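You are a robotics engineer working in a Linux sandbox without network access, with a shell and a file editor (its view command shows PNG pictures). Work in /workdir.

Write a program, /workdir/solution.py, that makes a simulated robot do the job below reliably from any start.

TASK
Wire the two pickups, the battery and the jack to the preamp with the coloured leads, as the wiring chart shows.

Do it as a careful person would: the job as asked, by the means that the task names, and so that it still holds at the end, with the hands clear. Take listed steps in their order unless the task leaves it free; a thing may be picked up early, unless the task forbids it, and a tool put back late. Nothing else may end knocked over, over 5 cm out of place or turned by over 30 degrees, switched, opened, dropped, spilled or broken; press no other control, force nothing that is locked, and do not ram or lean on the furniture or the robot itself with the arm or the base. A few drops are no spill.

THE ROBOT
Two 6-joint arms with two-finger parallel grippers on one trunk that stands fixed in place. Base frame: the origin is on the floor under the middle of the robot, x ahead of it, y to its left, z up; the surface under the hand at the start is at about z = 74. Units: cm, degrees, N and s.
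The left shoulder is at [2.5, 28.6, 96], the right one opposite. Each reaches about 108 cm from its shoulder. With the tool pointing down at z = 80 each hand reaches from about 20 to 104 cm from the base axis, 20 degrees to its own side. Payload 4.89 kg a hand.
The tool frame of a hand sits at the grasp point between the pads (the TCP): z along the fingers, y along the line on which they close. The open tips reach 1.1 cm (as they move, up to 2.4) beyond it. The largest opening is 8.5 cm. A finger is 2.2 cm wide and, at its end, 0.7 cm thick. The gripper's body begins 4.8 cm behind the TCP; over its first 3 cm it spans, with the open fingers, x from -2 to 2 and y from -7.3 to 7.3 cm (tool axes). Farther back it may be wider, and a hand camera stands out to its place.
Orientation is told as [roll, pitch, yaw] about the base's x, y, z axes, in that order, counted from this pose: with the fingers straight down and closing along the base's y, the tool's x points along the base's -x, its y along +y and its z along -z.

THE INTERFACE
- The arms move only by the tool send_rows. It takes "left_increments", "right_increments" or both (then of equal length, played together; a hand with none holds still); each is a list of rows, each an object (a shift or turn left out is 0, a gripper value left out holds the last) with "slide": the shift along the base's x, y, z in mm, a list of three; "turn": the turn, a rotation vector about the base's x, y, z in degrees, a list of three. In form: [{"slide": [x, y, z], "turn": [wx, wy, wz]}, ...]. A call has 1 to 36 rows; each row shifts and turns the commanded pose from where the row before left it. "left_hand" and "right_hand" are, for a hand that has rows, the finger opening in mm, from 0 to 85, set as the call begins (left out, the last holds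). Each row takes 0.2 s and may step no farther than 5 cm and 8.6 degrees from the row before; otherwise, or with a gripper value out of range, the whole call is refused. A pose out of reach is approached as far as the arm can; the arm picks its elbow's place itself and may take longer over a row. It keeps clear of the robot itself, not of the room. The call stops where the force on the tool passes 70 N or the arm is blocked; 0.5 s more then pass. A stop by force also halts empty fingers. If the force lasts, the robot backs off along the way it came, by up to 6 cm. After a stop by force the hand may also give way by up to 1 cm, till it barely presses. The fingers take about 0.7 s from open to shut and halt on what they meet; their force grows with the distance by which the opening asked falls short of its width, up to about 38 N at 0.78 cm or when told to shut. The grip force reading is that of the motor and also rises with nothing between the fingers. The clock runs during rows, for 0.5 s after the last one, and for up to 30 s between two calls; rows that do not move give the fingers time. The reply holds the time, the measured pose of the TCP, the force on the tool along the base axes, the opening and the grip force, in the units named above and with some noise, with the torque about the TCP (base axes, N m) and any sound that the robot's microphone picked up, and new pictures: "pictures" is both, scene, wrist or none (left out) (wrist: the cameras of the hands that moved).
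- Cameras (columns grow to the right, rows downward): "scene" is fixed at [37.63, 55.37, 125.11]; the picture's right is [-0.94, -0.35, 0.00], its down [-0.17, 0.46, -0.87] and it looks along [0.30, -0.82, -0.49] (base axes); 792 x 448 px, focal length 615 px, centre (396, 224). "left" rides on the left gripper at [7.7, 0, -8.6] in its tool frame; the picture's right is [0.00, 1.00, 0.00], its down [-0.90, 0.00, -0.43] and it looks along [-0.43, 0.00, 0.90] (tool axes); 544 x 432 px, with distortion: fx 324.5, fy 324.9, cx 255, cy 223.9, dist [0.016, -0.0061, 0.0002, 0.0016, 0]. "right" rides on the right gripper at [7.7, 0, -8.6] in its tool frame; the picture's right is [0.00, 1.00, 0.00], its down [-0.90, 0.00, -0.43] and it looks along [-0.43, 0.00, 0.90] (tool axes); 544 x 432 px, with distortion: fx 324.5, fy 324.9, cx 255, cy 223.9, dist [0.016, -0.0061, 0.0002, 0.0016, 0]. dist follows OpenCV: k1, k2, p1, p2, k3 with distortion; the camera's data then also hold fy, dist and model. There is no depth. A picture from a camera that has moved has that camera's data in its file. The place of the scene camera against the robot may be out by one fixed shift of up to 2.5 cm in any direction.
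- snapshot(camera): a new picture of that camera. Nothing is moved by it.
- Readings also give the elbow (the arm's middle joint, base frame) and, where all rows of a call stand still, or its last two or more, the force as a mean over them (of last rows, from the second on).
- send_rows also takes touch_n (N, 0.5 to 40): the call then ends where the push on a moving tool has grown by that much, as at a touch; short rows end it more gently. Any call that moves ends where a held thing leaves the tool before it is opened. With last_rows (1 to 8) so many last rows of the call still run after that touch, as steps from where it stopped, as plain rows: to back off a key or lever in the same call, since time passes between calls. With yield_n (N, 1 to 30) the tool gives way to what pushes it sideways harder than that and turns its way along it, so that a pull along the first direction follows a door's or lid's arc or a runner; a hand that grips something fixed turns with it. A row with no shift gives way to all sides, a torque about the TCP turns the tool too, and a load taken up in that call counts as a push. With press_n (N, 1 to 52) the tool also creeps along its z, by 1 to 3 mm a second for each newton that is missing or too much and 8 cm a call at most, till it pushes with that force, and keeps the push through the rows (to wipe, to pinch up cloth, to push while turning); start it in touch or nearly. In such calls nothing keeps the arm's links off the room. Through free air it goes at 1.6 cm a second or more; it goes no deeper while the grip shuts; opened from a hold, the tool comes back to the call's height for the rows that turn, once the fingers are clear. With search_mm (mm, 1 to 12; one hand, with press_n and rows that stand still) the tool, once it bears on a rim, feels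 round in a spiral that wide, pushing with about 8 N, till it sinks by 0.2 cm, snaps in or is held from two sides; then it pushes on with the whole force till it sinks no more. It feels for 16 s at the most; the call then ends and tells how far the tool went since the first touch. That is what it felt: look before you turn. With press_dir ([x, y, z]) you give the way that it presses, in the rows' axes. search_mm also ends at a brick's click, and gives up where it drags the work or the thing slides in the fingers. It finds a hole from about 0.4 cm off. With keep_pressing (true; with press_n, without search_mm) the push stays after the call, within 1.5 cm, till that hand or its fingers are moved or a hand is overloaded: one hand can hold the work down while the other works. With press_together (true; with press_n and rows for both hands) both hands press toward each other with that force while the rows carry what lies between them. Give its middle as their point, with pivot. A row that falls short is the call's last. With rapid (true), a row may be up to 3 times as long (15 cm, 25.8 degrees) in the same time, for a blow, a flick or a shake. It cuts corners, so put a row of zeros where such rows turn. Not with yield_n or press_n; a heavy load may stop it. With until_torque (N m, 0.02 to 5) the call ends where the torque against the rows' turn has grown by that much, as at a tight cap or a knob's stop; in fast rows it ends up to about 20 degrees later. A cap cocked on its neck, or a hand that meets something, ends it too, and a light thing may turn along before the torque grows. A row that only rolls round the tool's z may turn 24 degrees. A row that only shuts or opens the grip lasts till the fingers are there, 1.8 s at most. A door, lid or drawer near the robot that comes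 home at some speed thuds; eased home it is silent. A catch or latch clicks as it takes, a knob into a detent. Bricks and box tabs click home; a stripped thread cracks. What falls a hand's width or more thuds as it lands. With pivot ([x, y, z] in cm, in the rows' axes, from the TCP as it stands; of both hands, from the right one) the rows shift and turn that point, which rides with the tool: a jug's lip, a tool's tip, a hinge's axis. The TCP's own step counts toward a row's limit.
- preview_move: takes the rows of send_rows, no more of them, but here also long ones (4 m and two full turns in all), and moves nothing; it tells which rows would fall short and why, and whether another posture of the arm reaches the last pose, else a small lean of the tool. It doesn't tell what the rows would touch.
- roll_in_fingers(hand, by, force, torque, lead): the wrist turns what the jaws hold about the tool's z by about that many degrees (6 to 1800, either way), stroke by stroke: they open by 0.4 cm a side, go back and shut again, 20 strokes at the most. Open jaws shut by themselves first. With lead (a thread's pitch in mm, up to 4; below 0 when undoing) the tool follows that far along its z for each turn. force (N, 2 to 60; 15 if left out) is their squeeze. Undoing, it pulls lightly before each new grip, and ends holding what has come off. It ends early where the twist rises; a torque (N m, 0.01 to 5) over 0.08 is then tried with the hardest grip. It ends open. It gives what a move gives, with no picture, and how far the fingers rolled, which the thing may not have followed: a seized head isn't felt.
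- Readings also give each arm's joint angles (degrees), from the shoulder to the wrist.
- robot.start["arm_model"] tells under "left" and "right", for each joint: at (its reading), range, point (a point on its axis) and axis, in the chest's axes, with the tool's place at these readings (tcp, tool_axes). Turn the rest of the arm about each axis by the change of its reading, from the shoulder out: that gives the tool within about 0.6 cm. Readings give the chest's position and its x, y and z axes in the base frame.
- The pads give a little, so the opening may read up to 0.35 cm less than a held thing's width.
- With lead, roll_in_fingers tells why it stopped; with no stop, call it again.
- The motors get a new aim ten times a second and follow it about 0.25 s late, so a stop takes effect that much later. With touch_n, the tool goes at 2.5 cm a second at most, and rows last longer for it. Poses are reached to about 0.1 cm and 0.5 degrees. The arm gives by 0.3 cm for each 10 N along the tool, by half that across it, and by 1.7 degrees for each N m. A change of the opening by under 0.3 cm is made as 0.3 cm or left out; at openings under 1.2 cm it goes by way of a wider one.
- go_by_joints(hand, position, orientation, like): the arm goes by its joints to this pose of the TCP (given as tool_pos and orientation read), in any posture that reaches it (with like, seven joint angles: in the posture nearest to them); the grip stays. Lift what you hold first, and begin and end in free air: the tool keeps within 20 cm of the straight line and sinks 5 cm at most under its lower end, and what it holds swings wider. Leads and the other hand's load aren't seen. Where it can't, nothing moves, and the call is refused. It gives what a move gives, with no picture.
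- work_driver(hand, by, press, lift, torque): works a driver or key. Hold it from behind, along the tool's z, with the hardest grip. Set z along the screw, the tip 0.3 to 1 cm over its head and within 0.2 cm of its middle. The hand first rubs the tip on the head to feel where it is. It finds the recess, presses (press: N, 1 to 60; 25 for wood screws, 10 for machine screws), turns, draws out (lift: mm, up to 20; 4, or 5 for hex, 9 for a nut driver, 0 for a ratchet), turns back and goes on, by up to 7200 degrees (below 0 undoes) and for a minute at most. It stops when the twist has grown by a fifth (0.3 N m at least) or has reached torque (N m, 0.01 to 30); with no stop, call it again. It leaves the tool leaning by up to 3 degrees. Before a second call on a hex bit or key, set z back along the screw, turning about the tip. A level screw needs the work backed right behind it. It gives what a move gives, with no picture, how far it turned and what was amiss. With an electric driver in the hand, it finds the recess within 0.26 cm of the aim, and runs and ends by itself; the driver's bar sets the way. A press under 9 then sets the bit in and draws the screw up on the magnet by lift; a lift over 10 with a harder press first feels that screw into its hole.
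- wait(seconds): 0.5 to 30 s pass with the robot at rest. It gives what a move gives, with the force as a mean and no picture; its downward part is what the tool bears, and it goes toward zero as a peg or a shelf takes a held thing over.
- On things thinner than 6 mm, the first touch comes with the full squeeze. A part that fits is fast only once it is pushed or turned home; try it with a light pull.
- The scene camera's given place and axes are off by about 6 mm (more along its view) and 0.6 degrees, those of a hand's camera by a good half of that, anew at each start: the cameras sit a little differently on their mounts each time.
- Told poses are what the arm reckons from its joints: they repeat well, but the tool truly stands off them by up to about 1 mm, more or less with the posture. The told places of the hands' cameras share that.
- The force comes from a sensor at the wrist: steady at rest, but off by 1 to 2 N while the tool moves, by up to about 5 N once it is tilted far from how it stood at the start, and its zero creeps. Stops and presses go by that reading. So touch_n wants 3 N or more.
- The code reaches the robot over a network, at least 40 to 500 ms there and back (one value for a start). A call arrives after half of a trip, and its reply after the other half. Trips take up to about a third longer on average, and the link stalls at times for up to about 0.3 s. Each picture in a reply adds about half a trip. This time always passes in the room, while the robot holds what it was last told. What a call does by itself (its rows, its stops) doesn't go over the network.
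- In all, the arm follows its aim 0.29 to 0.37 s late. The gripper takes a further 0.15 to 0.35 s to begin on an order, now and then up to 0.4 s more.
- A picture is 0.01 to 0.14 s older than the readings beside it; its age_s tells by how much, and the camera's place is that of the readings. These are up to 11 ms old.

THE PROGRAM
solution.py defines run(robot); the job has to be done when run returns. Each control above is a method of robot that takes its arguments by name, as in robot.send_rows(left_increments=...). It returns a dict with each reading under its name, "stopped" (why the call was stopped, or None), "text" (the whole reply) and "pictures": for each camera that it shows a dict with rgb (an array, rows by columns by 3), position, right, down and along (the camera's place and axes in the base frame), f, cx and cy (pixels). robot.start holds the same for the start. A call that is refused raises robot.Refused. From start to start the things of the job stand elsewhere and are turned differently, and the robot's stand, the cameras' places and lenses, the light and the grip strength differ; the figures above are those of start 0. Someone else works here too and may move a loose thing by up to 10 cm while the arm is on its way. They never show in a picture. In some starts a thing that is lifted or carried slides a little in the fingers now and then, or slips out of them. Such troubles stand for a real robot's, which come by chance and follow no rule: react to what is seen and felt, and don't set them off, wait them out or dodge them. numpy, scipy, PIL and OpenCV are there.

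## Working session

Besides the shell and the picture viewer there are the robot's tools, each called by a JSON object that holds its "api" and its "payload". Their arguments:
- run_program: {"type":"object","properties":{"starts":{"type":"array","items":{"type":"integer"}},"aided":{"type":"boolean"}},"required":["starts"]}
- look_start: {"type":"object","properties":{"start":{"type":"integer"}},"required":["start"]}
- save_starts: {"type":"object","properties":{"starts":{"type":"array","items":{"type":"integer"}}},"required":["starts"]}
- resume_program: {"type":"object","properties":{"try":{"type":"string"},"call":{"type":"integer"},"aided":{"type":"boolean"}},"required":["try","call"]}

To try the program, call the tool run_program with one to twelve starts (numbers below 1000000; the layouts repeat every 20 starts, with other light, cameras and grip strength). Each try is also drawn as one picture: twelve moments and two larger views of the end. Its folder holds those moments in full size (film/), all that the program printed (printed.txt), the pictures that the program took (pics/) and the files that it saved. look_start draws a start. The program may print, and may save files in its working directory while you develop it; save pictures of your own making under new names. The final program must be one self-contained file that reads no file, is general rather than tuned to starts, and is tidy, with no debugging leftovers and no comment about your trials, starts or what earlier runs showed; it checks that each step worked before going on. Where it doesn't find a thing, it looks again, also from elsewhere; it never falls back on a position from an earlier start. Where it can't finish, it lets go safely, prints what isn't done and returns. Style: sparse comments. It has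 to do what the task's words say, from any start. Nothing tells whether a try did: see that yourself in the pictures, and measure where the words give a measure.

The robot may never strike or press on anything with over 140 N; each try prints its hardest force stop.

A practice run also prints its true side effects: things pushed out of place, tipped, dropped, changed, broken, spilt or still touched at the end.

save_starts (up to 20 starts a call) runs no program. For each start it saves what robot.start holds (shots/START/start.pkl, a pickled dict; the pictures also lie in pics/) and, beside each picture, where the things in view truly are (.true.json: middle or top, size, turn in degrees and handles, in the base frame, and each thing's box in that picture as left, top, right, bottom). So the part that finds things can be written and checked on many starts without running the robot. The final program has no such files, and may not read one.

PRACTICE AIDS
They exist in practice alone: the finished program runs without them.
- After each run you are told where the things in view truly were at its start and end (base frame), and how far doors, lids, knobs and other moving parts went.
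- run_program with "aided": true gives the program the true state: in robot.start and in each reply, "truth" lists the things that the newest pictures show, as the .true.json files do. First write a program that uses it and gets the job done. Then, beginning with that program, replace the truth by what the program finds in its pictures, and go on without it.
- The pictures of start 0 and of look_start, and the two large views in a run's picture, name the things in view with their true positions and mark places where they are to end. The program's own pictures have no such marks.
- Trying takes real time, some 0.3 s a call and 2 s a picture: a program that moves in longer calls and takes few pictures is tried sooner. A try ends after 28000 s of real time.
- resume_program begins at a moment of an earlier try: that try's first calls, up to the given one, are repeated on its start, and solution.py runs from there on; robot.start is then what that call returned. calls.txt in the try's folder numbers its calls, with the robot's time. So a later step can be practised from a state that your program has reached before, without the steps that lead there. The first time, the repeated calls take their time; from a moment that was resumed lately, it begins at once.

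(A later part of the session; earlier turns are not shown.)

{"api": "run_program", "payload": {"starts": [307,308,309,310,311,312,313]}}

```text
start 307: the program ran to its end; ended at 927 s after 285 calls; force stops 0; side effects: none; picture: runs/038_start307/film.png
truly, at the start (base frame, cm): green lead middle [59.6, -6.9, 74.2]; green plug middle [70.4, -10.0, 74.5], turned -119.0 degrees; green plug middle [68.1, -14.2, 74.5], turned -119.0 degrees; red lead middle [58.1, 11.2, 74.3]; red plug middle [68.4, 7.0, 74.5], turned -122.0 degrees; red plug middle [65.8, 2.9, 74.5], turned -126.0 degrees; yellow lead middle [48.4, 22.7, 74.2]; yellow plug middle [59.2, 25.5, 74.5], turned -88.0 degrees; yellow plug middle [59.4, 20.8, 74.5], turned -88.0 degrees; blue lead middle [59.2, 17.4, 74.3]; blue plug middle [69.8, 21.2, 74.5], turned -81.0 degrees; blue plug middle [70.4, 16.5, 74.5], turned -86.0 degrees; knurled ring nut middle [62.4, 43.5, 75.8], turned 90.0 degrees; knurled ring nut middle [66.8, 43.5, 75.8], turned 90.0 degrees; brass washer middle [62.4, 49.1, 75.7], turned 90.0 degrees; knurled ring nut middle [71.2, 43.5, 75.8], turned 90.0 degrees
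truly, at the end (base frame, cm): green lead middle [64.8, 19.8, 75.5]; green plug middle [75.4, 23.5, 77.3], turned -90.0 degrees; green plug middle [75.4, 15.1, 77.3], turned -90.0 degrees; red lead middle [65.9, 22.2, 75.4]; red plug middle [75.4, 32.5, 77.3], turned -90.0 degrees; red plug middle [75.4, 11.7, 77.3], turned -90.0 degrees; yellow lead middle [65.8, -1.7, 75.7]; yellow plug middle [75.4, 8.3, 77.3], turned -90.0 degrees; yellow plug middle [75.4, -12.2, 77.3], turned -90.0 degrees; blue lead middle [64.8, 0.7, 75.4]; blue plug middle [75.4, 4.9, 77.3], turned -90.0 degrees; blue plug middle [75.4, -3.5, 77.3], turned -90.0 degrees; wiring chart middle [94.8, 14.5, 87.3], turned -89.0 degrees; knurled ring nut middle [62.4, 43.5, 75.8], turned 90.0 degrees; knurled ring nut middle [66.8, 43.5, 75.8], turned 90.0 degrees; brass washer middle [71.2, 49.1, 75.7], turned 90.0 degrees
All four leads are connected.

start 308: the program ran to its end; ended at 899 s after 285 calls; force stops 0; side effects: none; picture: runs/038_start308/film.png
truly, at the start (base frame, cm): green lead middle [60.5, -12.3, 74.2]; green plug middle [71.7, -12.6, 74.5], turned -104.0 degrees; green plug middle [70.6, -17.3, 74.5], turned -104.0 degrees; red lead middle [61.1, 0.3, 74.4]; red plug middle [72.1, -1.6, 74.5], turned -108.0 degrees; red plug middle [70.7, -5.1, 74.5], turned -108.0 degrees; yellow lead middle [60.7, 19.7, 74.2]; yellow plug middle [71.3, 16.4, 74.5], turned -120.0 degrees; yellow plug middle [68.9, 12.2, 74.5], turned -120.0 degrees; blue lead middle [64.1, 5.1, 74.2]; blue plug middle [74.9, 7.6, 74.5], turned -88.0 degrees; blue plug middle [75.1, 2.8, 74.5], turned -94.0 degrees; knurled ring nut middle [67.4, 33.5, 75.8], turned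 90.0 degrees; brass washer middle [67.4, 39.1, 75.7], turned 90.0 degrees; knurled ring nut middle [71.8, 33.5, 75.8], turned 90.0 degrees; brass washer middle [71.8, 39.1, 75.7], turned 90.0 degrees
truly, at the end (base frame, cm): green lead middle [69.8, 9.8, 75.5]; green plug middle [80.4, 13.5, 77.3], turned -90.0 degrees; green plug middle [80.4, 5.1, 77.3], turned -90.0 degrees; red lead middle [70.9, 12.2, 75.4]; red plug middle [80.4, 22.5, 77.3], turned -90.0 degrees; red plug middle [80.4, 1.7, 77.3], turned -90.0 degrees; yellow lead middle [71.0, -12.0, 75.3]; yellow plug middle [80.4, -1.7, 77.3], turned -90.0 degrees; yellow plug middle [80.4, -22.2, 77.3], turned -90.0 degrees; blue lead middle [69.7, -9.2, 75.6]; blue plug middle [80.4, -5.1, 77.3], turned -90.0 degrees; blue plug middle [80.4, -13.5, 77.3], turned -90.0 degrees; wiring chart middle [99.0, -0.1, 87.3], turned -91.0 degrees; knurled ring nut middle [67.4, 33.5, 75.8], turned 90.0 degrees; knurled ring nut middle [71.8, 33.5, 75.8], turned 90.0 degrees; knurled ring nut middle [76.2, 33.5, 75.8], turned 90.0 degrees
All four leads are connected.

start 309: the program ran to its end; ended at 827 s after 276 calls; force stops 0; side effects: none; picture: runs/038_start309/film.png
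truly, at the start (base frame, cm): green lead middle [55.2, -20.4, 74.2]; green plug middle [65.4, -15.9, 74.5], turned -79.0 degrees; green plug middle [66.4, -20.6, 74.5], turned -79.0 degrees; red lead middle [55.1, -4.8, 74.2]; red plug middle [63.7, 2.3, 74.5], turned -63.0 degrees; red plug middle [65.9, -1.9, 74.5], turned -63.0 degrees; yellow lead middle [49.1, 21.3, 74.2]; yellow plug middle [58.8, 26.8, 74.5], turned -73.0 degrees; yellow plug middle [60.2, 22.2, 74.5], turned -73.0 degrees; blue lead middle [53.8, 12.6, 74.2]; blue plug middle [65.0, 13.9, 74.5], turned -95.0 degrees; blue plug middle [64.5, 9.2, 74.5], turned -95.0 degrees; knurled ring nut middle [57.4, 38.5, 75.8], turned 90.0 degrees; knurled ring nut middle [61.8, 38.5, 75.8], turned 90.0 degrees; knurled ring nut middle [66.2, 38.5, 75.8], turned 90.0 degrees; hex jack nut middle [70.6, 38.5, 75.8], turned 90.0 degrees
truly, at the end (base frame, cm): green lead middle [59.8, 14.8, 75.5]; green plug middle [70.4, 18.5, 77.3], turned -90.0 degrees; green plug middle [70.4, 10.1, 77.3], turned -90.0 degrees; red lead middle [60.9, 17.2, 75.4]; red plug middle [70.4, 27.5, 77.3], turned -90.0 degrees; red plug middle [70.4, 6.7, 77.3], turned -90.0 degrees; yellow lead middle [60.8, -6.6, 75.7]; yellow plug middle [70.4, 3.3, 77.3], turned -90.0 degrees; yellow plug middle [70.4, -17.2, 77.3], turned -90.0 degrees; blue lead middle [59.9, -4.8, 75.3]; blue plug middle [70.4, -0.1, 77.3], turned -90.0 degrees; blue plug middle [70.4, -8.5, 77.3], turned -90.0 degrees; knurled ring nut middle [57.4, 38.5, 75.8], turned 90.0 degrees; wiring chart middle [89.4, 5.0, 87.3], turned -90.0 degrees; knurled ring nut middle [61.8, 38.5, 75.8], turned 90.0 degrees; brass washer middle [66.2, 44.1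, 75.7], turned 90.0 degrees
All four leads are connected.

start 310: the program ran to its end; ended at 997 s after 321 calls; force stops 0; side effects: none; picture: runs/038_start310/film.png
truly, at the start (base frame, cm): green lead middle [68.3, -19.8, 74.2]; green plug middle [79.0, -16.4, 74.5], turned -84.0 degrees; green plug middle [79.5, -21.1, 74.5], turned -84.0 degrees; red lead middle [66.8, -10.9, 74.2]; red plug middle [76.0, -4.5, 74.5], turned -67.0 degrees; red plug middle [77.8, -8.9, 74.5], turned -67.0 degrees; yellow lead middle [69.5, 21.1, 74.2]; yellow plug middle [80.1, 24.6, 74.5], turned -84.0 degrees; yellow plug middle [80.6, 19.8, 74.5], turned -84.0 degrees; blue lead middle [70.6, 4.3, 74.2]; blue plug middle [80.5, 9.5, 74.5], turned -75.0 degrees; blue plug middle [81.8, 4.8, 74.5], turned -75.0 degrees; knurled ring nut middle [72.4, 33.5, 75.8], turned 90.0 degrees; brass washer middle [72.4, 39.1, 75.7], turned 90.0 degrees
truly, at the end (base frame, cm): green lead middle [74.8, 9.8, 75.5]; green plug middle [85.4, 13.5, 77.3], turned -90.0 degrees; green plug middle [85.4, 5.1, 77.3], turned -90.0 degrees; red lead middle [75.9, 12.2, 75.4]; red plug middle [85.4, 22.5, 77.3], turned -90.0 degrees; red plug middle [85.4, 1.7, 77.3], turned -90.0 degrees; yellow lead middle [75.9, -11.6, 75.5]; yellow plug middle [85.4, -1.7, 77.3], turned -90.0 degrees; yellow plug middle [85.4, -22.2, 77.3], turned -90.0 degrees; blue lead middle [74.8, -8.7, 75.5]; blue plug middle [85.4, -5.1, 77.3], turned -90.0 degrees; blue plug middle [85.4, -13.5, 77.3], turned -90.0 degrees; wiring chart middle [104.2, -1.3, 87.3], turned -93.0 degrees; knurled ring nut middle [76.8, 33.5, 75.8], turned 90.0 degrees; knurled ring nut middle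 [81.2, 33.5, 75.8], turned 90.0 degrees
All four leads are connected.

start 311: the program ran to its end; ended at 920 s after 280 calls; force stops 0; side effects: none; picture: runs/038_start311/film.png
truly, at the start (base frame, cm): green lead middle [56.4, -18.6, 74.2]; green plug middle [67.5, -19.4, 74.5], turned -107.0 degrees; green plug middle [66.2, -24.0, 74.5], turned -107.0 degrees; red lead middle [53.3, -4.7, 74.2]; red plug middle [63.7, -4.8, 74.5], turned -103.0 degrees; red plug middle [64.0, -9.9, 74.5], turned -112.0 degrees; yellow lead middle [57.1, 18.8, 74.2]; yellow plug middle [68.2, 17.2, 74.5], turned -111.0 degrees; yellow plug middle [66.5, 12.7, 74.5], turned -111.0 degrees; blue lead middle [55.9, 3.3, 74.2]; blue plug middle [66.6, 7.3, 74.5], turned -80.0 degrees; blue plug middle [66.8, 2.7, 74.5], turned -83.0 degrees; knurled ring nut middle [62.4, 28.5, 75.8], turned 90.0 degrees; knurled ring nut middle [66.8, 28.5, 75.8], turned 90.0 degrees; brass washer middle [62.4, 34.1, 75.7], turned 90.0 degrees; knurled ring nut middle [71.2, 28.5, 75.8], turned 90.0 degrees
truly, at the end (base frame, cm): green lead middle [64.8, 4.9, 75.5]; green plug middle [75.4, 8.5, 77.3], turned -90.0 degrees; green plug middle [75.4, 0.1, 77.3], turned -90.0 degrees; red lead middle [66.0, 7.0, 75.4]; red plug middle [75.4, 17.5, 77.3], turned -90.0 degrees; red plug middle [75.4, -3.3, 77.3], turned -90.0 degrees; yellow lead middle [65.9, -16.9, 75.4]; yellow plug middle [75.4, -6.7, 77.3], turned -90.0 degrees; yellow plug middle [75.4, -27.2, 77.3], turned -90.0 degrees; blue lead middle [64.7, -14.1, 75.6]; blue plug middle [75.4, -10.1, 77.3], turned -90.0 degrees; blue plug middle [75.4, -18.5, 77.3], turned -90.0 degrees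; wiring chart middle [93.7, -2.9, 87.3], turned -91.0 degrees; knurled ring nut middle [62.4, 28.5, 75.8], turned 90.0 degrees; knurled ring nut middle [66.8, 28.5, 75.8], turned 90.0 degrees; knurled ring nut middle [71.2, 28.5, 75.8], turned 90.0 degrees
All four leads are connected.

start 312: the program ran to its end; ended at 1045 s after 321 calls; force stops 0; side effects: none; picture: runs/038_start312/film.png
truly, at the start (base frame, cm): green lead middle [63.6, -32.4, 74.2]; green plug middle [72.9, -26.1, 74.5], turned -68.0 degrees; green plug middle [74.7, -30.5, 74.5], turned -68.0 degrees; red lead middle [66.2, -13.0, 74.4]; red plug middle [77.2, -11.8, 74.5], turned -97.0 degrees; red plug middle [76.6, -16.6, 74.5], turned -97.0 degrees; yellow lead middle [60.2, 11.1, 74.2]; yellow plug middle [70.8, 7.6, 74.5], turned -120.0 degrees; yellow plug middle [68.4, 3.5, 74.5], turned -120.0 degrees; blue lead middle [57.9, -14.2, 74.2]; blue plug middle [68.6, -10.9, 74.5], turned -85.0 degrees; blue plug middle [69.0, -15.7, 74.5], turned -85.0 degrees; knurled ring nut middle [67.4, 23.5, 75.8], turned 90.0 degrees; knurled ring nut middle [71.8, 23.5, 75.8], turned 90.0 degrees; brass washer middle [67.4, 29.1, 75.7], turned 90.0 degrees; brass washer middle [71.8, 29.1, 75.7], turned 90.0 degrees
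truly, at the end (base frame, cm): green lead middle [69.8, -0.2, 75.5]; green plug middle [80.4, 3.5, 77.3], turned -90.0 degrees; green plug middle [80.4, -4.9, 77.3], turned -90.0 degrees; red lead middle [71.0, 2.1, 75.3]; red plug middle [80.4, 12.5, 77.3], turned -90.0 degrees; red plug middle [80.4, -8.3, 77.3], turned -90.0 degrees; yellow lead middle [70.9, -22.0, 75.4]; yellow plug middle [80.4, -11.7, 77.3], turned -90.0 degrees; yellow plug middle [80.4, -32.2, 77.3], turned -90.0 degrees; blue lead middle [69.9, -19.7, 75.5]; blue plug middle [80.4, -15.1, 77.3], turned -90.0 degrees; blue plug middle [80.4, -23.5, 77.3], turned -90.0 degrees; wiring chart middle [98.8, -4.9, 87.3], turned -90.0 degrees; knurled ring nut middle [67.4, 23.5, 75.8], turned 90.0 degrees; knurled ring nut middle [71.8, 23.5, 75.8], turned 90.0 degrees; knurled ring nut middle [76.2, 23.5, 75.8], turned 90.0 degrees
All four leads are connected.

start 313: the program ran to its end; ended at 921 s after 308 calls; force stops 0; side effects: none; picture: runs/038_start313/film.png
truly, at the start (base frame, cm): green lead middle [60.1, -9.7, 74.2]; green plug middle [70.6, -12.6, 74.5], turned -117.0 degrees; green plug middle [69.2, -16.4, 74.5], turned -115.0 degrees; red lead middle [62.5, 1.2, 74.5]; red plug middle [73.3, 0.5, 74.5], turned 95.0 degrees; red plug middle [70.9, -4.3, 74.5], turned 43.0 degrees; yellow lead middle [61.6, 22.0, 74.2]; yellow plug middle [72.8, 22.8, 74.5], turned -98.0 degrees; yellow plug middle [72.1, 18.1, 74.5], turned -98.0 degrees; blue lead middle [64.7, 5.1, 74.2]; blue plug middle [75.4, 8.5, 74.5], turned -85.0 degrees; blue plug middle [75.9, 3.7, 74.5], turned -85.0 degrees; knurled ring nut middle [67.4, 38.5, 75.8], turned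 90.0 degrees; knurled ring nut middle [71.8, 38.5, 75.8], turned 90.0 degrees; brass washer middle [67.4, 44.1, 75.7], turned 90.0 degrees; brass washer middle [71.8, 44.1, 75.7], turned 90.0 degrees
truly, at the end (base frame, cm): green lead middle [69.8, 14.8, 75.5]; green plug middle [80.4, 18.5, 77.3], turned -90.0 degrees; green plug middle [80.4, 10.1, 77.3], turned -90.0 degrees; red lead middle [71.0, 17.0, 76.0]; red plug middle [80.4, 6.7, 77.3], turned 90.0 degrees; red plug middle [80.4, 27.5, 77.3], turned 90.0 degrees; yellow lead middle [71.0, -7.0, 75.3]; yellow plug middle [80.4, 3.3, 77.3], turned -90.0 degrees; yellow plug middle [80.4, -17.2, 77.3], turned -90.0 degrees; blue lead middle [69.7, -3.9, 75.7]; blue plug middle [80.4, -0.1, 77.3], turned -90.0 degrees; blue plug middle [80.4, -8.5, 77.3], turned -90.0 degrees; wiring chart middle [98.8, 5.5, 87.3], turned -90.0 degrees; knurled ring nut middle [67.4, 38.5, 75.8], turned 90.0 degrees; knurled ring nut middle [71.8, 38.5, 75.8], turned 90.0 degrees; knurled ring nut middle [76.2, 38.5, 75.8], turned 90.0 degrees
All four leads are connected.
```

{"api": "run_program", "payload": {"starts": [314,315,316,317,318,319]}}

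```text
start 314: the program ran to its end; ended at 968 s after 306 calls; force stops 0; side effects: none; picture: runs/039_start314/film.png
truly, at the start (base frame, cm): green lead middle [65.0, -26.4, 74.2]; green plug middle [73.6, -19.2, 74.5], turned -62.0 degrees; green plug middle [75.8, -23.5, 74.5], turned -62.0 degrees; red lead middle [61.3, -15.0, 74.2]; red plug middle [70.8, -9.2, 74.5], turned -71.0 degrees; red plug middle [72.4, -13.7, 74.5], turned -71.0 degrees; yellow lead middle [62.8, 15.8, 74.2]; yellow plug middle [74.0, 15.1, 74.5], turned -106.0 degrees; yellow plug middle [72.7, 10.5, 74.5], turned -106.0 degrees; blue lead middle [60.6, 1.9, 74.2]; blue plug middle [71.6, -0.5, 74.5], turned -115.0 degrees; blue plug middle [69.5, -4.9, 74.5], turned -115.0 degrees; knurled ring nut middle [67.4, 28.5, 75.8], turned 90.0 degrees; knurled ring nut middle [71.8, 28.5, 75.8], turned 90.0 degrees; brass washer middle [67.4, 34.1, 75.7], turned 90.0 degrees; knurled ring nut middle [76.2, 28.5, 75.8], turned 90.0 degrees
truly, at the end (base frame, cm): green lead middle [69.8, 4.9, 75.5]; green plug middle [80.4, 8.5, 77.3], turned -90.0 degrees; green plug middle [80.4, 0.1, 77.3], turned -90.0 degrees; red lead middle [70.9, 7.1, 75.4]; red plug middle [80.4, 17.5, 77.3], turned -90.0 degrees; red plug middle [80.4, -3.3, 77.3], turned -90.0 degrees; yellow lead middle [70.9, -16.9, 75.4]; yellow plug middle [80.4, -6.7, 77.3], turned -90.0 degrees; yellow plug middle [80.4, -27.2, 77.3], turned -90.0 degrees; blue lead middle [69.8, -14.7, 75.5]; blue plug middle [80.4, -10.1, 77.3], turned -90.0 degrees; blue plug middle [80.4, -18.5, 77.3], turned -90.0 degrees; wiring chart middle [98.4, -7.8, 87.3], turned -90.0 degrees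; knurled ring nut middle [67.4, 28.5, 75.8], turned 90.0 degrees; knurled ring nut middle [71.8, 28.5, 75.8], turned 90.0 degrees; knurled ring nut middle [76.2, 28.5, 75.8], turned 90.0 degrees
All four leads are connected.

start 315: the program ran to its end; ended at 937 s after 289 calls; force stops 0; side effects: none; picture: runs/039_start315/film.png
truly, at the start (base frame, cm): green lead middle [53.6, -18.3, 74.2]; green plug middle [64.7, -17.1, 74.5], turned -96.0 degrees; green plug middle [64.2, -21.8, 74.5], turned -96.0 degrees; red lead middle [53.7, -11.7, 74.3]; red plug middle [63.6, -6.5, 74.5], turned -70.0 degrees; red plug middle [64.7, -10.6, 74.5], turned -74.0 degrees; yellow lead middle [56.0, 13.2, 74.4]; yellow plug middle [65.3, 17.3, 74.5], turned 120.0 degrees; yellow plug middle [66.9, 12.6, 74.5], turned 84.0 degrees; blue lead middle [60.0, 4.3, 74.2]; blue plug middle [71.1, 6.4, 74.5], turned -88.0 degrees; blue plug middle [70.9, 1.7, 74.5], turned -92.0 degrees; knurled ring nut middle [62.4, 28.5, 75.8], turned 90.0 degrees; knurled ring nut middle [66.8, 28.5, 75.8], turned 90.0 degrees; brass washer middle [62.4, 34.1, 75.7], turned 90.0 degrees; knurled ring nut middle [71.2, 28.5, 75.8], turned 90.0 degrees
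truly, at the end (base frame, cm): green lead middle [64.8, 4.8, 75.5]; green plug middle [75.4, 8.5, 77.3], turned -90.0 degrees; green plug middle [75.4, 0.1, 77.3], turned -90.0 degrees; red lead middle [66.0, 7.1, 75.4]; red plug middle [75.4, 17.5, 77.3], turned -90.0 degrees; red plug middle [75.4, -3.3, 77.3], turned -90.0 degrees; yellow lead middle [66.8, -17.1, 76.4]; yellow plug middle [75.4, -6.7, 77.3], turned 90.0 degrees; yellow plug middle [75.4, -27.2, 77.3], turned 92.0 degrees; blue lead middle [64.9, -15.4, 75.2]; blue plug middle [75.4, -10.1, 77.3], turned -90.0 degrees; blue plug middle [75.4, -18.5, 77.3], turned -90.0 degrees; wiring chart middle [93.6, -1.3, 87.3], turned -91.0 degrees; control pot middle [65.9, 66.1, 75.6], turned -102.0 degrees; knurled ring nut middle [62.4, 28.5, 75.8], turned 90.0 degrees; knurled ring nut middle [66.8, 28.5, 75.8], turned 90.0 degrees
All four leads are connected.

start 316: the program ran to its end; ended at 997 s after 291 calls; force stops 0; side effects: none; picture: runs/039_start316/film.png
truly, at the start (base frame, cm): green lead middle [53.0, -12.2, 74.2]; green plug middle [64.1, -10.8, 74.5], turned -95.0 degrees; green plug middle [63.6, -15.6, 74.5], turned -95.0 degrees; red lead middle [51.6, -4.9, 74.2]; red plug middle [61.8, -0.4, 74.5], turned -79.0 degrees; red plug middle [62.7, -5.1, 74.5], turned -79.0 degrees; yellow lead middle [46.3, 12.0, 74.2]; yellow plug middle [56.5, 16.5, 74.5], turned -78.0 degrees; yellow plug middle [57.4, 11.8, 74.5], turned -78.0 degrees; blue lead middle [55.7, 8.9, 74.3]; blue plug middle [65.7, 13.2, 74.5], turned -76.0 degrees; blue plug middle [66.9, 8.6, 74.5], turned -76.0 degrees; knurled ring nut middle [66.2, 38.5, 75.8], turned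 90.0 degrees; hex jack nut middle [70.6, 38.5, 75.8], turned 90.0 degrees; knurled ring nut middle [61.8, 38.5, 75.8], turned 90.0 degrees; knurled ring nut middle [57.4, 38.5, 75.8], turned 90.0 degrees
truly, at the end (base frame, cm): green lead middle [59.8, 14.8, 75.5]; green plug middle [70.4, 18.5, 77.3], turned -90.0 degrees; green plug middle [70.4, 10.1, 77.3], turned -90.0 degrees; red lead middle [60.9, 17.2, 75.4]; red plug middle [70.4, 27.5, 77.3], turned -90.0 degrees; red plug middle [70.4, 6.7, 77.3], turned -90.0 degrees; yellow lead middle [60.8, -6.7, 75.7]; yellow plug middle [70.4, 3.3, 77.3], turned -90.0 degrees; yellow plug middle [70.4, -17.2, 77.3], turned -90.0 degrees; blue lead middle [59.9, -4.2, 75.3]; blue plug middle [70.4, -0.1, 77.3], turned -90.0 degrees; blue plug middle [70.4, -8.5, 77.3], turned -90.0 degrees; knurled ring nut middle [57.4, 38.5, 75.8], turned 90.0 degrees; wiring chart middle [90.0, 6.7, 87.3], turned -91.0 degrees; knurled ring nut middle [61.8, 38.5, 75.8], turned 90.0 degrees; brass washer middle [66.2, 44.1, 75.7], turned 90.0 degrees
All four leads are connected.

start 317: the program ran to its end; ended at 879 s after 290 calls; force stops 0; side effects: none; picture: runs/039_start317/film.png
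truly, at the start (base frame, cm): green lead middle [56.1, -22.3, 74.2]; green plug middle [67.0, -19.9, 74.5], turned -90.0 degrees; green plug middle [67.1, -24.7, 74.5], turned -90.0 degrees; red lead middle [58.1, -9.0, 74.2]; red plug middle [69.1, -11.1, 74.5], turned -113.0 degrees; red plug middle [67.2, -15.5, 74.5], turned -113.0 degrees; yellow lead middle [56.2, 15.3, 74.2]; yellow plug middle [67.0, 18.1, 74.5], turned -88.0 degrees; yellow plug middle [67.2, 13.3, 74.5], turned -88.0 degrees; blue lead middle [54.5, -0.1, 74.2]; blue plug middle [65.4, 2.6, 74.5], turned -88.0 degrees; blue plug middle [65.5, -2.2, 74.5], turned -88.0 degrees; knurled ring nut middle [62.4, 28.5, 75.8], turned 90.0 degrees; knurled ring nut middle [66.8, 28.5, 75.8], turned 90.0 degrees; knurled ring nut middle [71.2, 28.5, 75.8], turned 90.0 degrees; hex jack nut middle [75.6, 28.5, 75.8], turned 90.0 degrees
truly, at the end (base frame, cm): green lead middle [64.8, 4.8, 75.5]; green plug middle [75.4, 8.5, 77.3], turned -90.0 degrees; green plug middle [75.4, 0.1, 77.3], turned -90.0 degrees; red lead middle [66.0, 7.1, 75.4]; red plug middle [75.4, 17.5, 77.3], turned -90.0 degrees; red plug middle [75.4, -3.3, 77.3], turned -90.0 degrees; yellow lead middle [65.9, -16.7, 75.4]; yellow plug middle [75.4, -6.7, 77.3], turned -90.0 degrees; yellow plug middle [75.4, -27.2, 77.3], turned -90.0 degrees; blue lead middle [64.8, -15.1, 75.4]; blue plug middle [75.4, -10.1, 77.3], turned -90.0 degrees; blue plug middle [75.4, -18.5, 77.3], turned -90.0 degrees; wiring chart middle [95.0, -7.7, 87.3], turned -90.0 degrees; brass washer middle [62.4, 34.1, 75.7], turned 90.0 degrees; knurled ring nut middle [62.4, 28.5, 75.8], turned 90.0 degrees; knurled ring nut middle [66.8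, 28.5, 75.8], turned 90.0 degrees
All four leads are connected.

start 318: the program ran to its end; ended at 1207 s after 360 calls; force stops 0; side effects: none; picture: runs/039_start318/film.png
truly, at the start (base frame, cm): green lead middle [57.8, -3.7, 74.4]; green plug middle [69.0, -4.9, 74.5], turned -105.0 degrees; green plug middle [67.5, -9.4, 74.5], turned -108.0 degrees; red lead middle [58.4, 2.4, 74.2]; red plug middle [68.0, 8.1, 74.5], turned -72.0 degrees; red plug middle [69.5, 3.6, 74.5], turned -75.0 degrees; yellow lead middle [51.8, 26.3, 74.2]; yellow plug middle [62.9, 27.7, 74.5], turned -95.0 degrees; yellow plug middle [62.5, 23.0, 74.5], turned -95.0 degrees; blue lead middle [55.9, 17.5, 74.2]; blue plug middle [67.1, 17.1, 74.5], turned -104.0 degrees; blue plug middle [65.9, 12.5, 74.5], turned -104.0 degrees; knurled ring nut middle [62.4, 43.5, 75.8], turned 90.0 degrees; knurled ring nut middle [66.8, 43.5, 75.8], turned 90.0 degrees; brass washer middle [62.4, 49.1, 75.7], turned 90.0 degrees; knurled ring nut middle [71.2, 43.5, 75.8], turned 90.0 degrees
truly, at the end (base frame, cm): green lead middle [64.8, 19.8, 75.5]; green plug middle [75.4, 23.5, 77.3], turned -90.0 degrees; green plug middle [75.4, 15.1, 77.3], turned -90.0 degrees; red lead middle [65.9, 22.2, 75.4]; red plug middle [75.4, 32.5, 77.3], turned -90.0 degrees; red plug middle [75.4, 11.7, 77.3], turned -90.0 degrees; yellow lead middle [66.4, -0.4, 75.7]; yellow plug middle [75.4, 8.3, 77.3], turned -89.0 degrees; yellow plug middle [75.4, -12.2, 77.3], turned -90.0 degrees; blue lead middle [64.9, -0.3, 75.5]; blue plug middle [75.4, 4.9, 77.3], turned -90.0 degrees; blue plug middle [75.4, -3.5, 77.3], turned -90.0 degrees; wiring chart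 middle [93.6, 7.2, 87.3], turned -89.0 degrees; knurled ring nut middle [62.4, 43.5, 75.8], turned 90.0 degrees; knurled ring nut middle [66.8, 43.5, 75.8], turned 90.0 degrees; brass washer middle [71.2, 49.1, 75.7], turned 90.0 degrees
All four leads are connected.

start 319: the program ran to its end; ended at 865 s after 280 calls; force stops 0; side effects: none; picture: runs/039_start319/film.png
truly, at the start (base frame, cm): green lead middle [50.1, -15.2, 74.2]; green plug middle [60.6, -11.3, 74.5], turned -82.0 degrees; green plug middle [61.2, -16.0, 74.5], turned -82.0 degrees; red lead middle [57.3, -9.4, 74.2]; red plug middle [66.0, -5.5, 74.5], turned -54.0 degrees; red plug middle [68.8, -9.3, 74.5], turned -54.0 degrees; yellow lead middle [51.2, 10.4, 74.2]; yellow plug middle [62.4, 13.1, 74.5], turned -91.0 degrees; yellow plug middle [61.8, 6.9, 74.5], turned -93.0 degrees; blue lead middle [57.4, 9.5, 74.4]; blue plug middle [69.8, 10.3, 74.5], turned -93.0 degrees; blue plug middle [66.6, 5.4, 74.5], turned -94.0 degrees; brass washer middle [71.2, 39.1, 75.7], turned 90.0 degrees; brass washer middle [66.8, 39.1, 75.7], turned 90.0 degrees; knurled ring nut middle [71.2, 33.5, 75.8], turned 90.0 degrees; knurled ring nut middle [66.8, 33.5, 75.8], turned 90.0 degrees
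truly, at the end (base frame, cm): green lead middle [64.8, 9.8, 75.5]; green plug middle [75.4, 13.5, 77.3], turned -90.0 degrees; green plug middle [75.4, 5.1, 77.3], turned -90.0 degrees; red lead middle [66.3, 13.4, 75.5]; red plug middle [75.4, 22.5, 77.3], turned -90.0 degrees; red plug middle [75.4, 1.7, 77.3], turned -90.0 degrees; yellow lead middle [65.7, -12.4, 77.4]; yellow plug middle [75.4, -1.7, 77.3], turned -90.0 degrees; yellow plug middle [75.4, -22.2, 77.3], turned -90.0 degrees; blue lead middle [65.6, -11.2, 76.9]; blue plug middle [75.4, -5.1, 77.3], turned -90.0 degrees; blue plug middle [75.4, -13.5, 77.3], turned -90.0 degrees; wiring chart middle [94.2, 0.4, 87.3], turned -88.0 degrees; knurled ring nut middle [66.8, 33.5, 75.8], turned 90.0 degrees; knurled ring nut middle [71.2, 33.5, 75.8], turned 90.0 degrees
All four leads are connected.
```

```bash
cd /workdir && cmp solution.py tmp/solution_final.py && echo same && wc -l solution.py && python -c "import ast;ast.parse(open('solution.py').read());print('ok')" && grep -nE "open\(|pickle|truth|imwrite|\.save\(" solution.py; ls runs | tail -25; for d in runs/03[789]_start*; do echo "$d: $(wc -l < $d/calls.txt) calls; $(tail -n 3 $d/printed.txt | tr '\n' '|')"; done
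```

```text
same
1236 solution.py
ok
035_start246
035_start295
035_start60
036_start201
036_start212
037_start300
037_start301
037_start302
037_start303
037_start304
037_start305
037_start306
038_start307
038_start308
038_start309
038_start310
038_start311
038_start312
038_start313
039_start314
039_start315
039_start316
039_start317
039_start318
039_start319
runs/037_start300: 299 calls; All four leads are connected.|
runs/037_start301: 326 calls; All four leads are connected.|
runs/037_start302: 294 calls; All four leads are connected.|
runs/037_start303: 284 calls; All four leads are connected.|
runs/037_start304: 307 calls; All four leads are connected.|
runs/037_start305: 286 calls; All four leads are connected.|
runs/037_start306: 282 calls; All four leads are connected.|
runs/038_start307: 285 calls; All four leads are connected.|
runs/038_start308: 285 calls; All four leads are connected.|
runs/038_start309: 276 calls; All four leads are connected.|
runs/038_start310: 321 calls; All four leads are connected.|
runs/038_start311: 280 calls; All four leads are connected.|
runs/038_start312: 321 calls; All four leads are connected.|
runs/038_start313: 308 calls; All four leads are connected.|
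runs/039_start314: 306 calls; All four leads are connected.|
runs/039_start315: 289 calls; All four leads are connected.|
runs/039_start316: 291 calls; All four leads are connected.|
runs/039_start317: 290 calls; All four leads are connected.|
runs/039_start318: 360 calls; All four leads are connected.|
runs/039_start319: 280 calls; All four leads are connected.|
```

View /workdir/runs/039_start318/film.png

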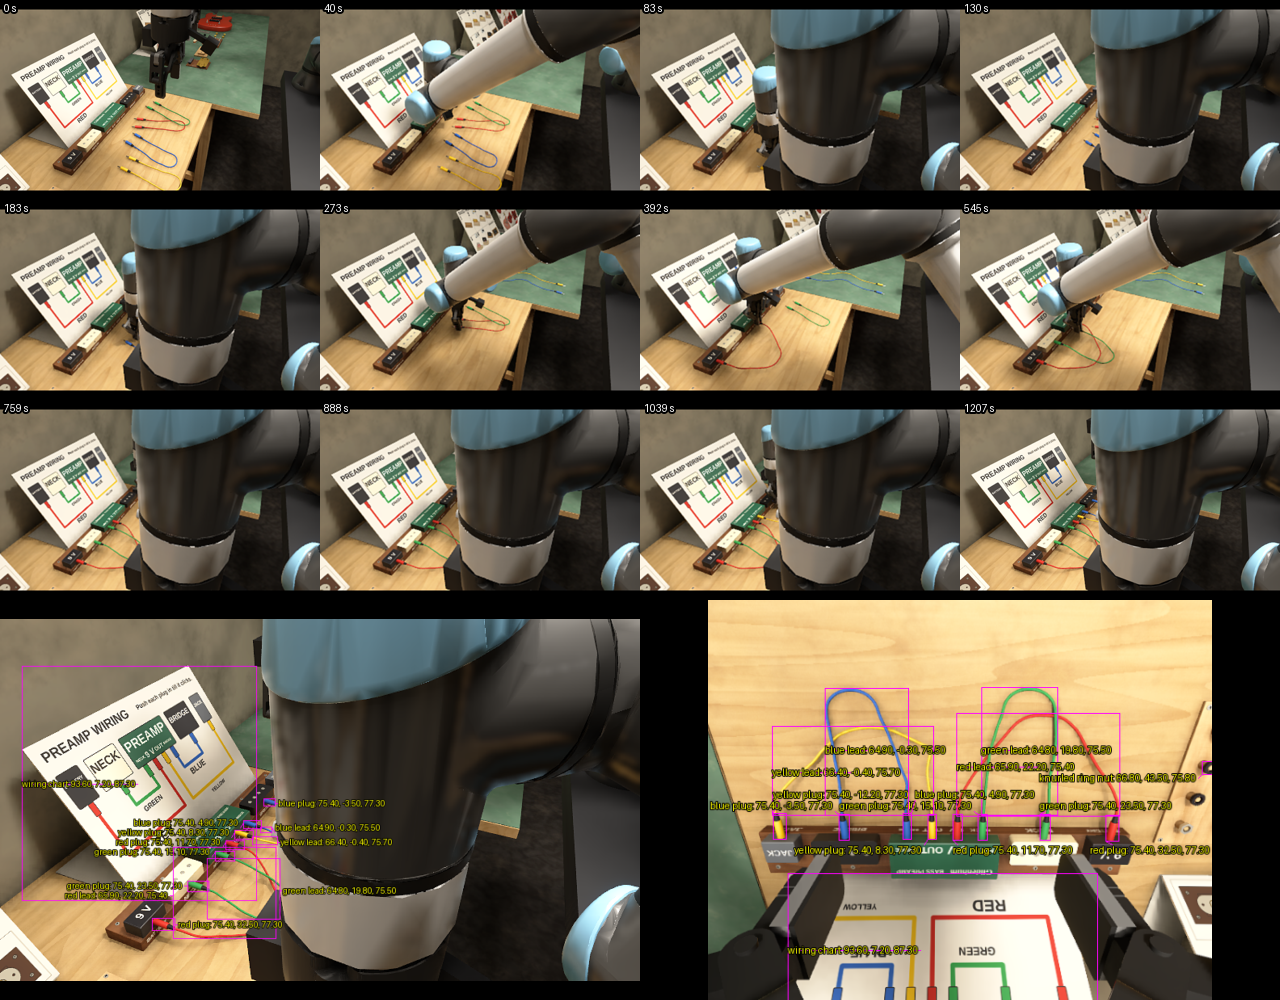

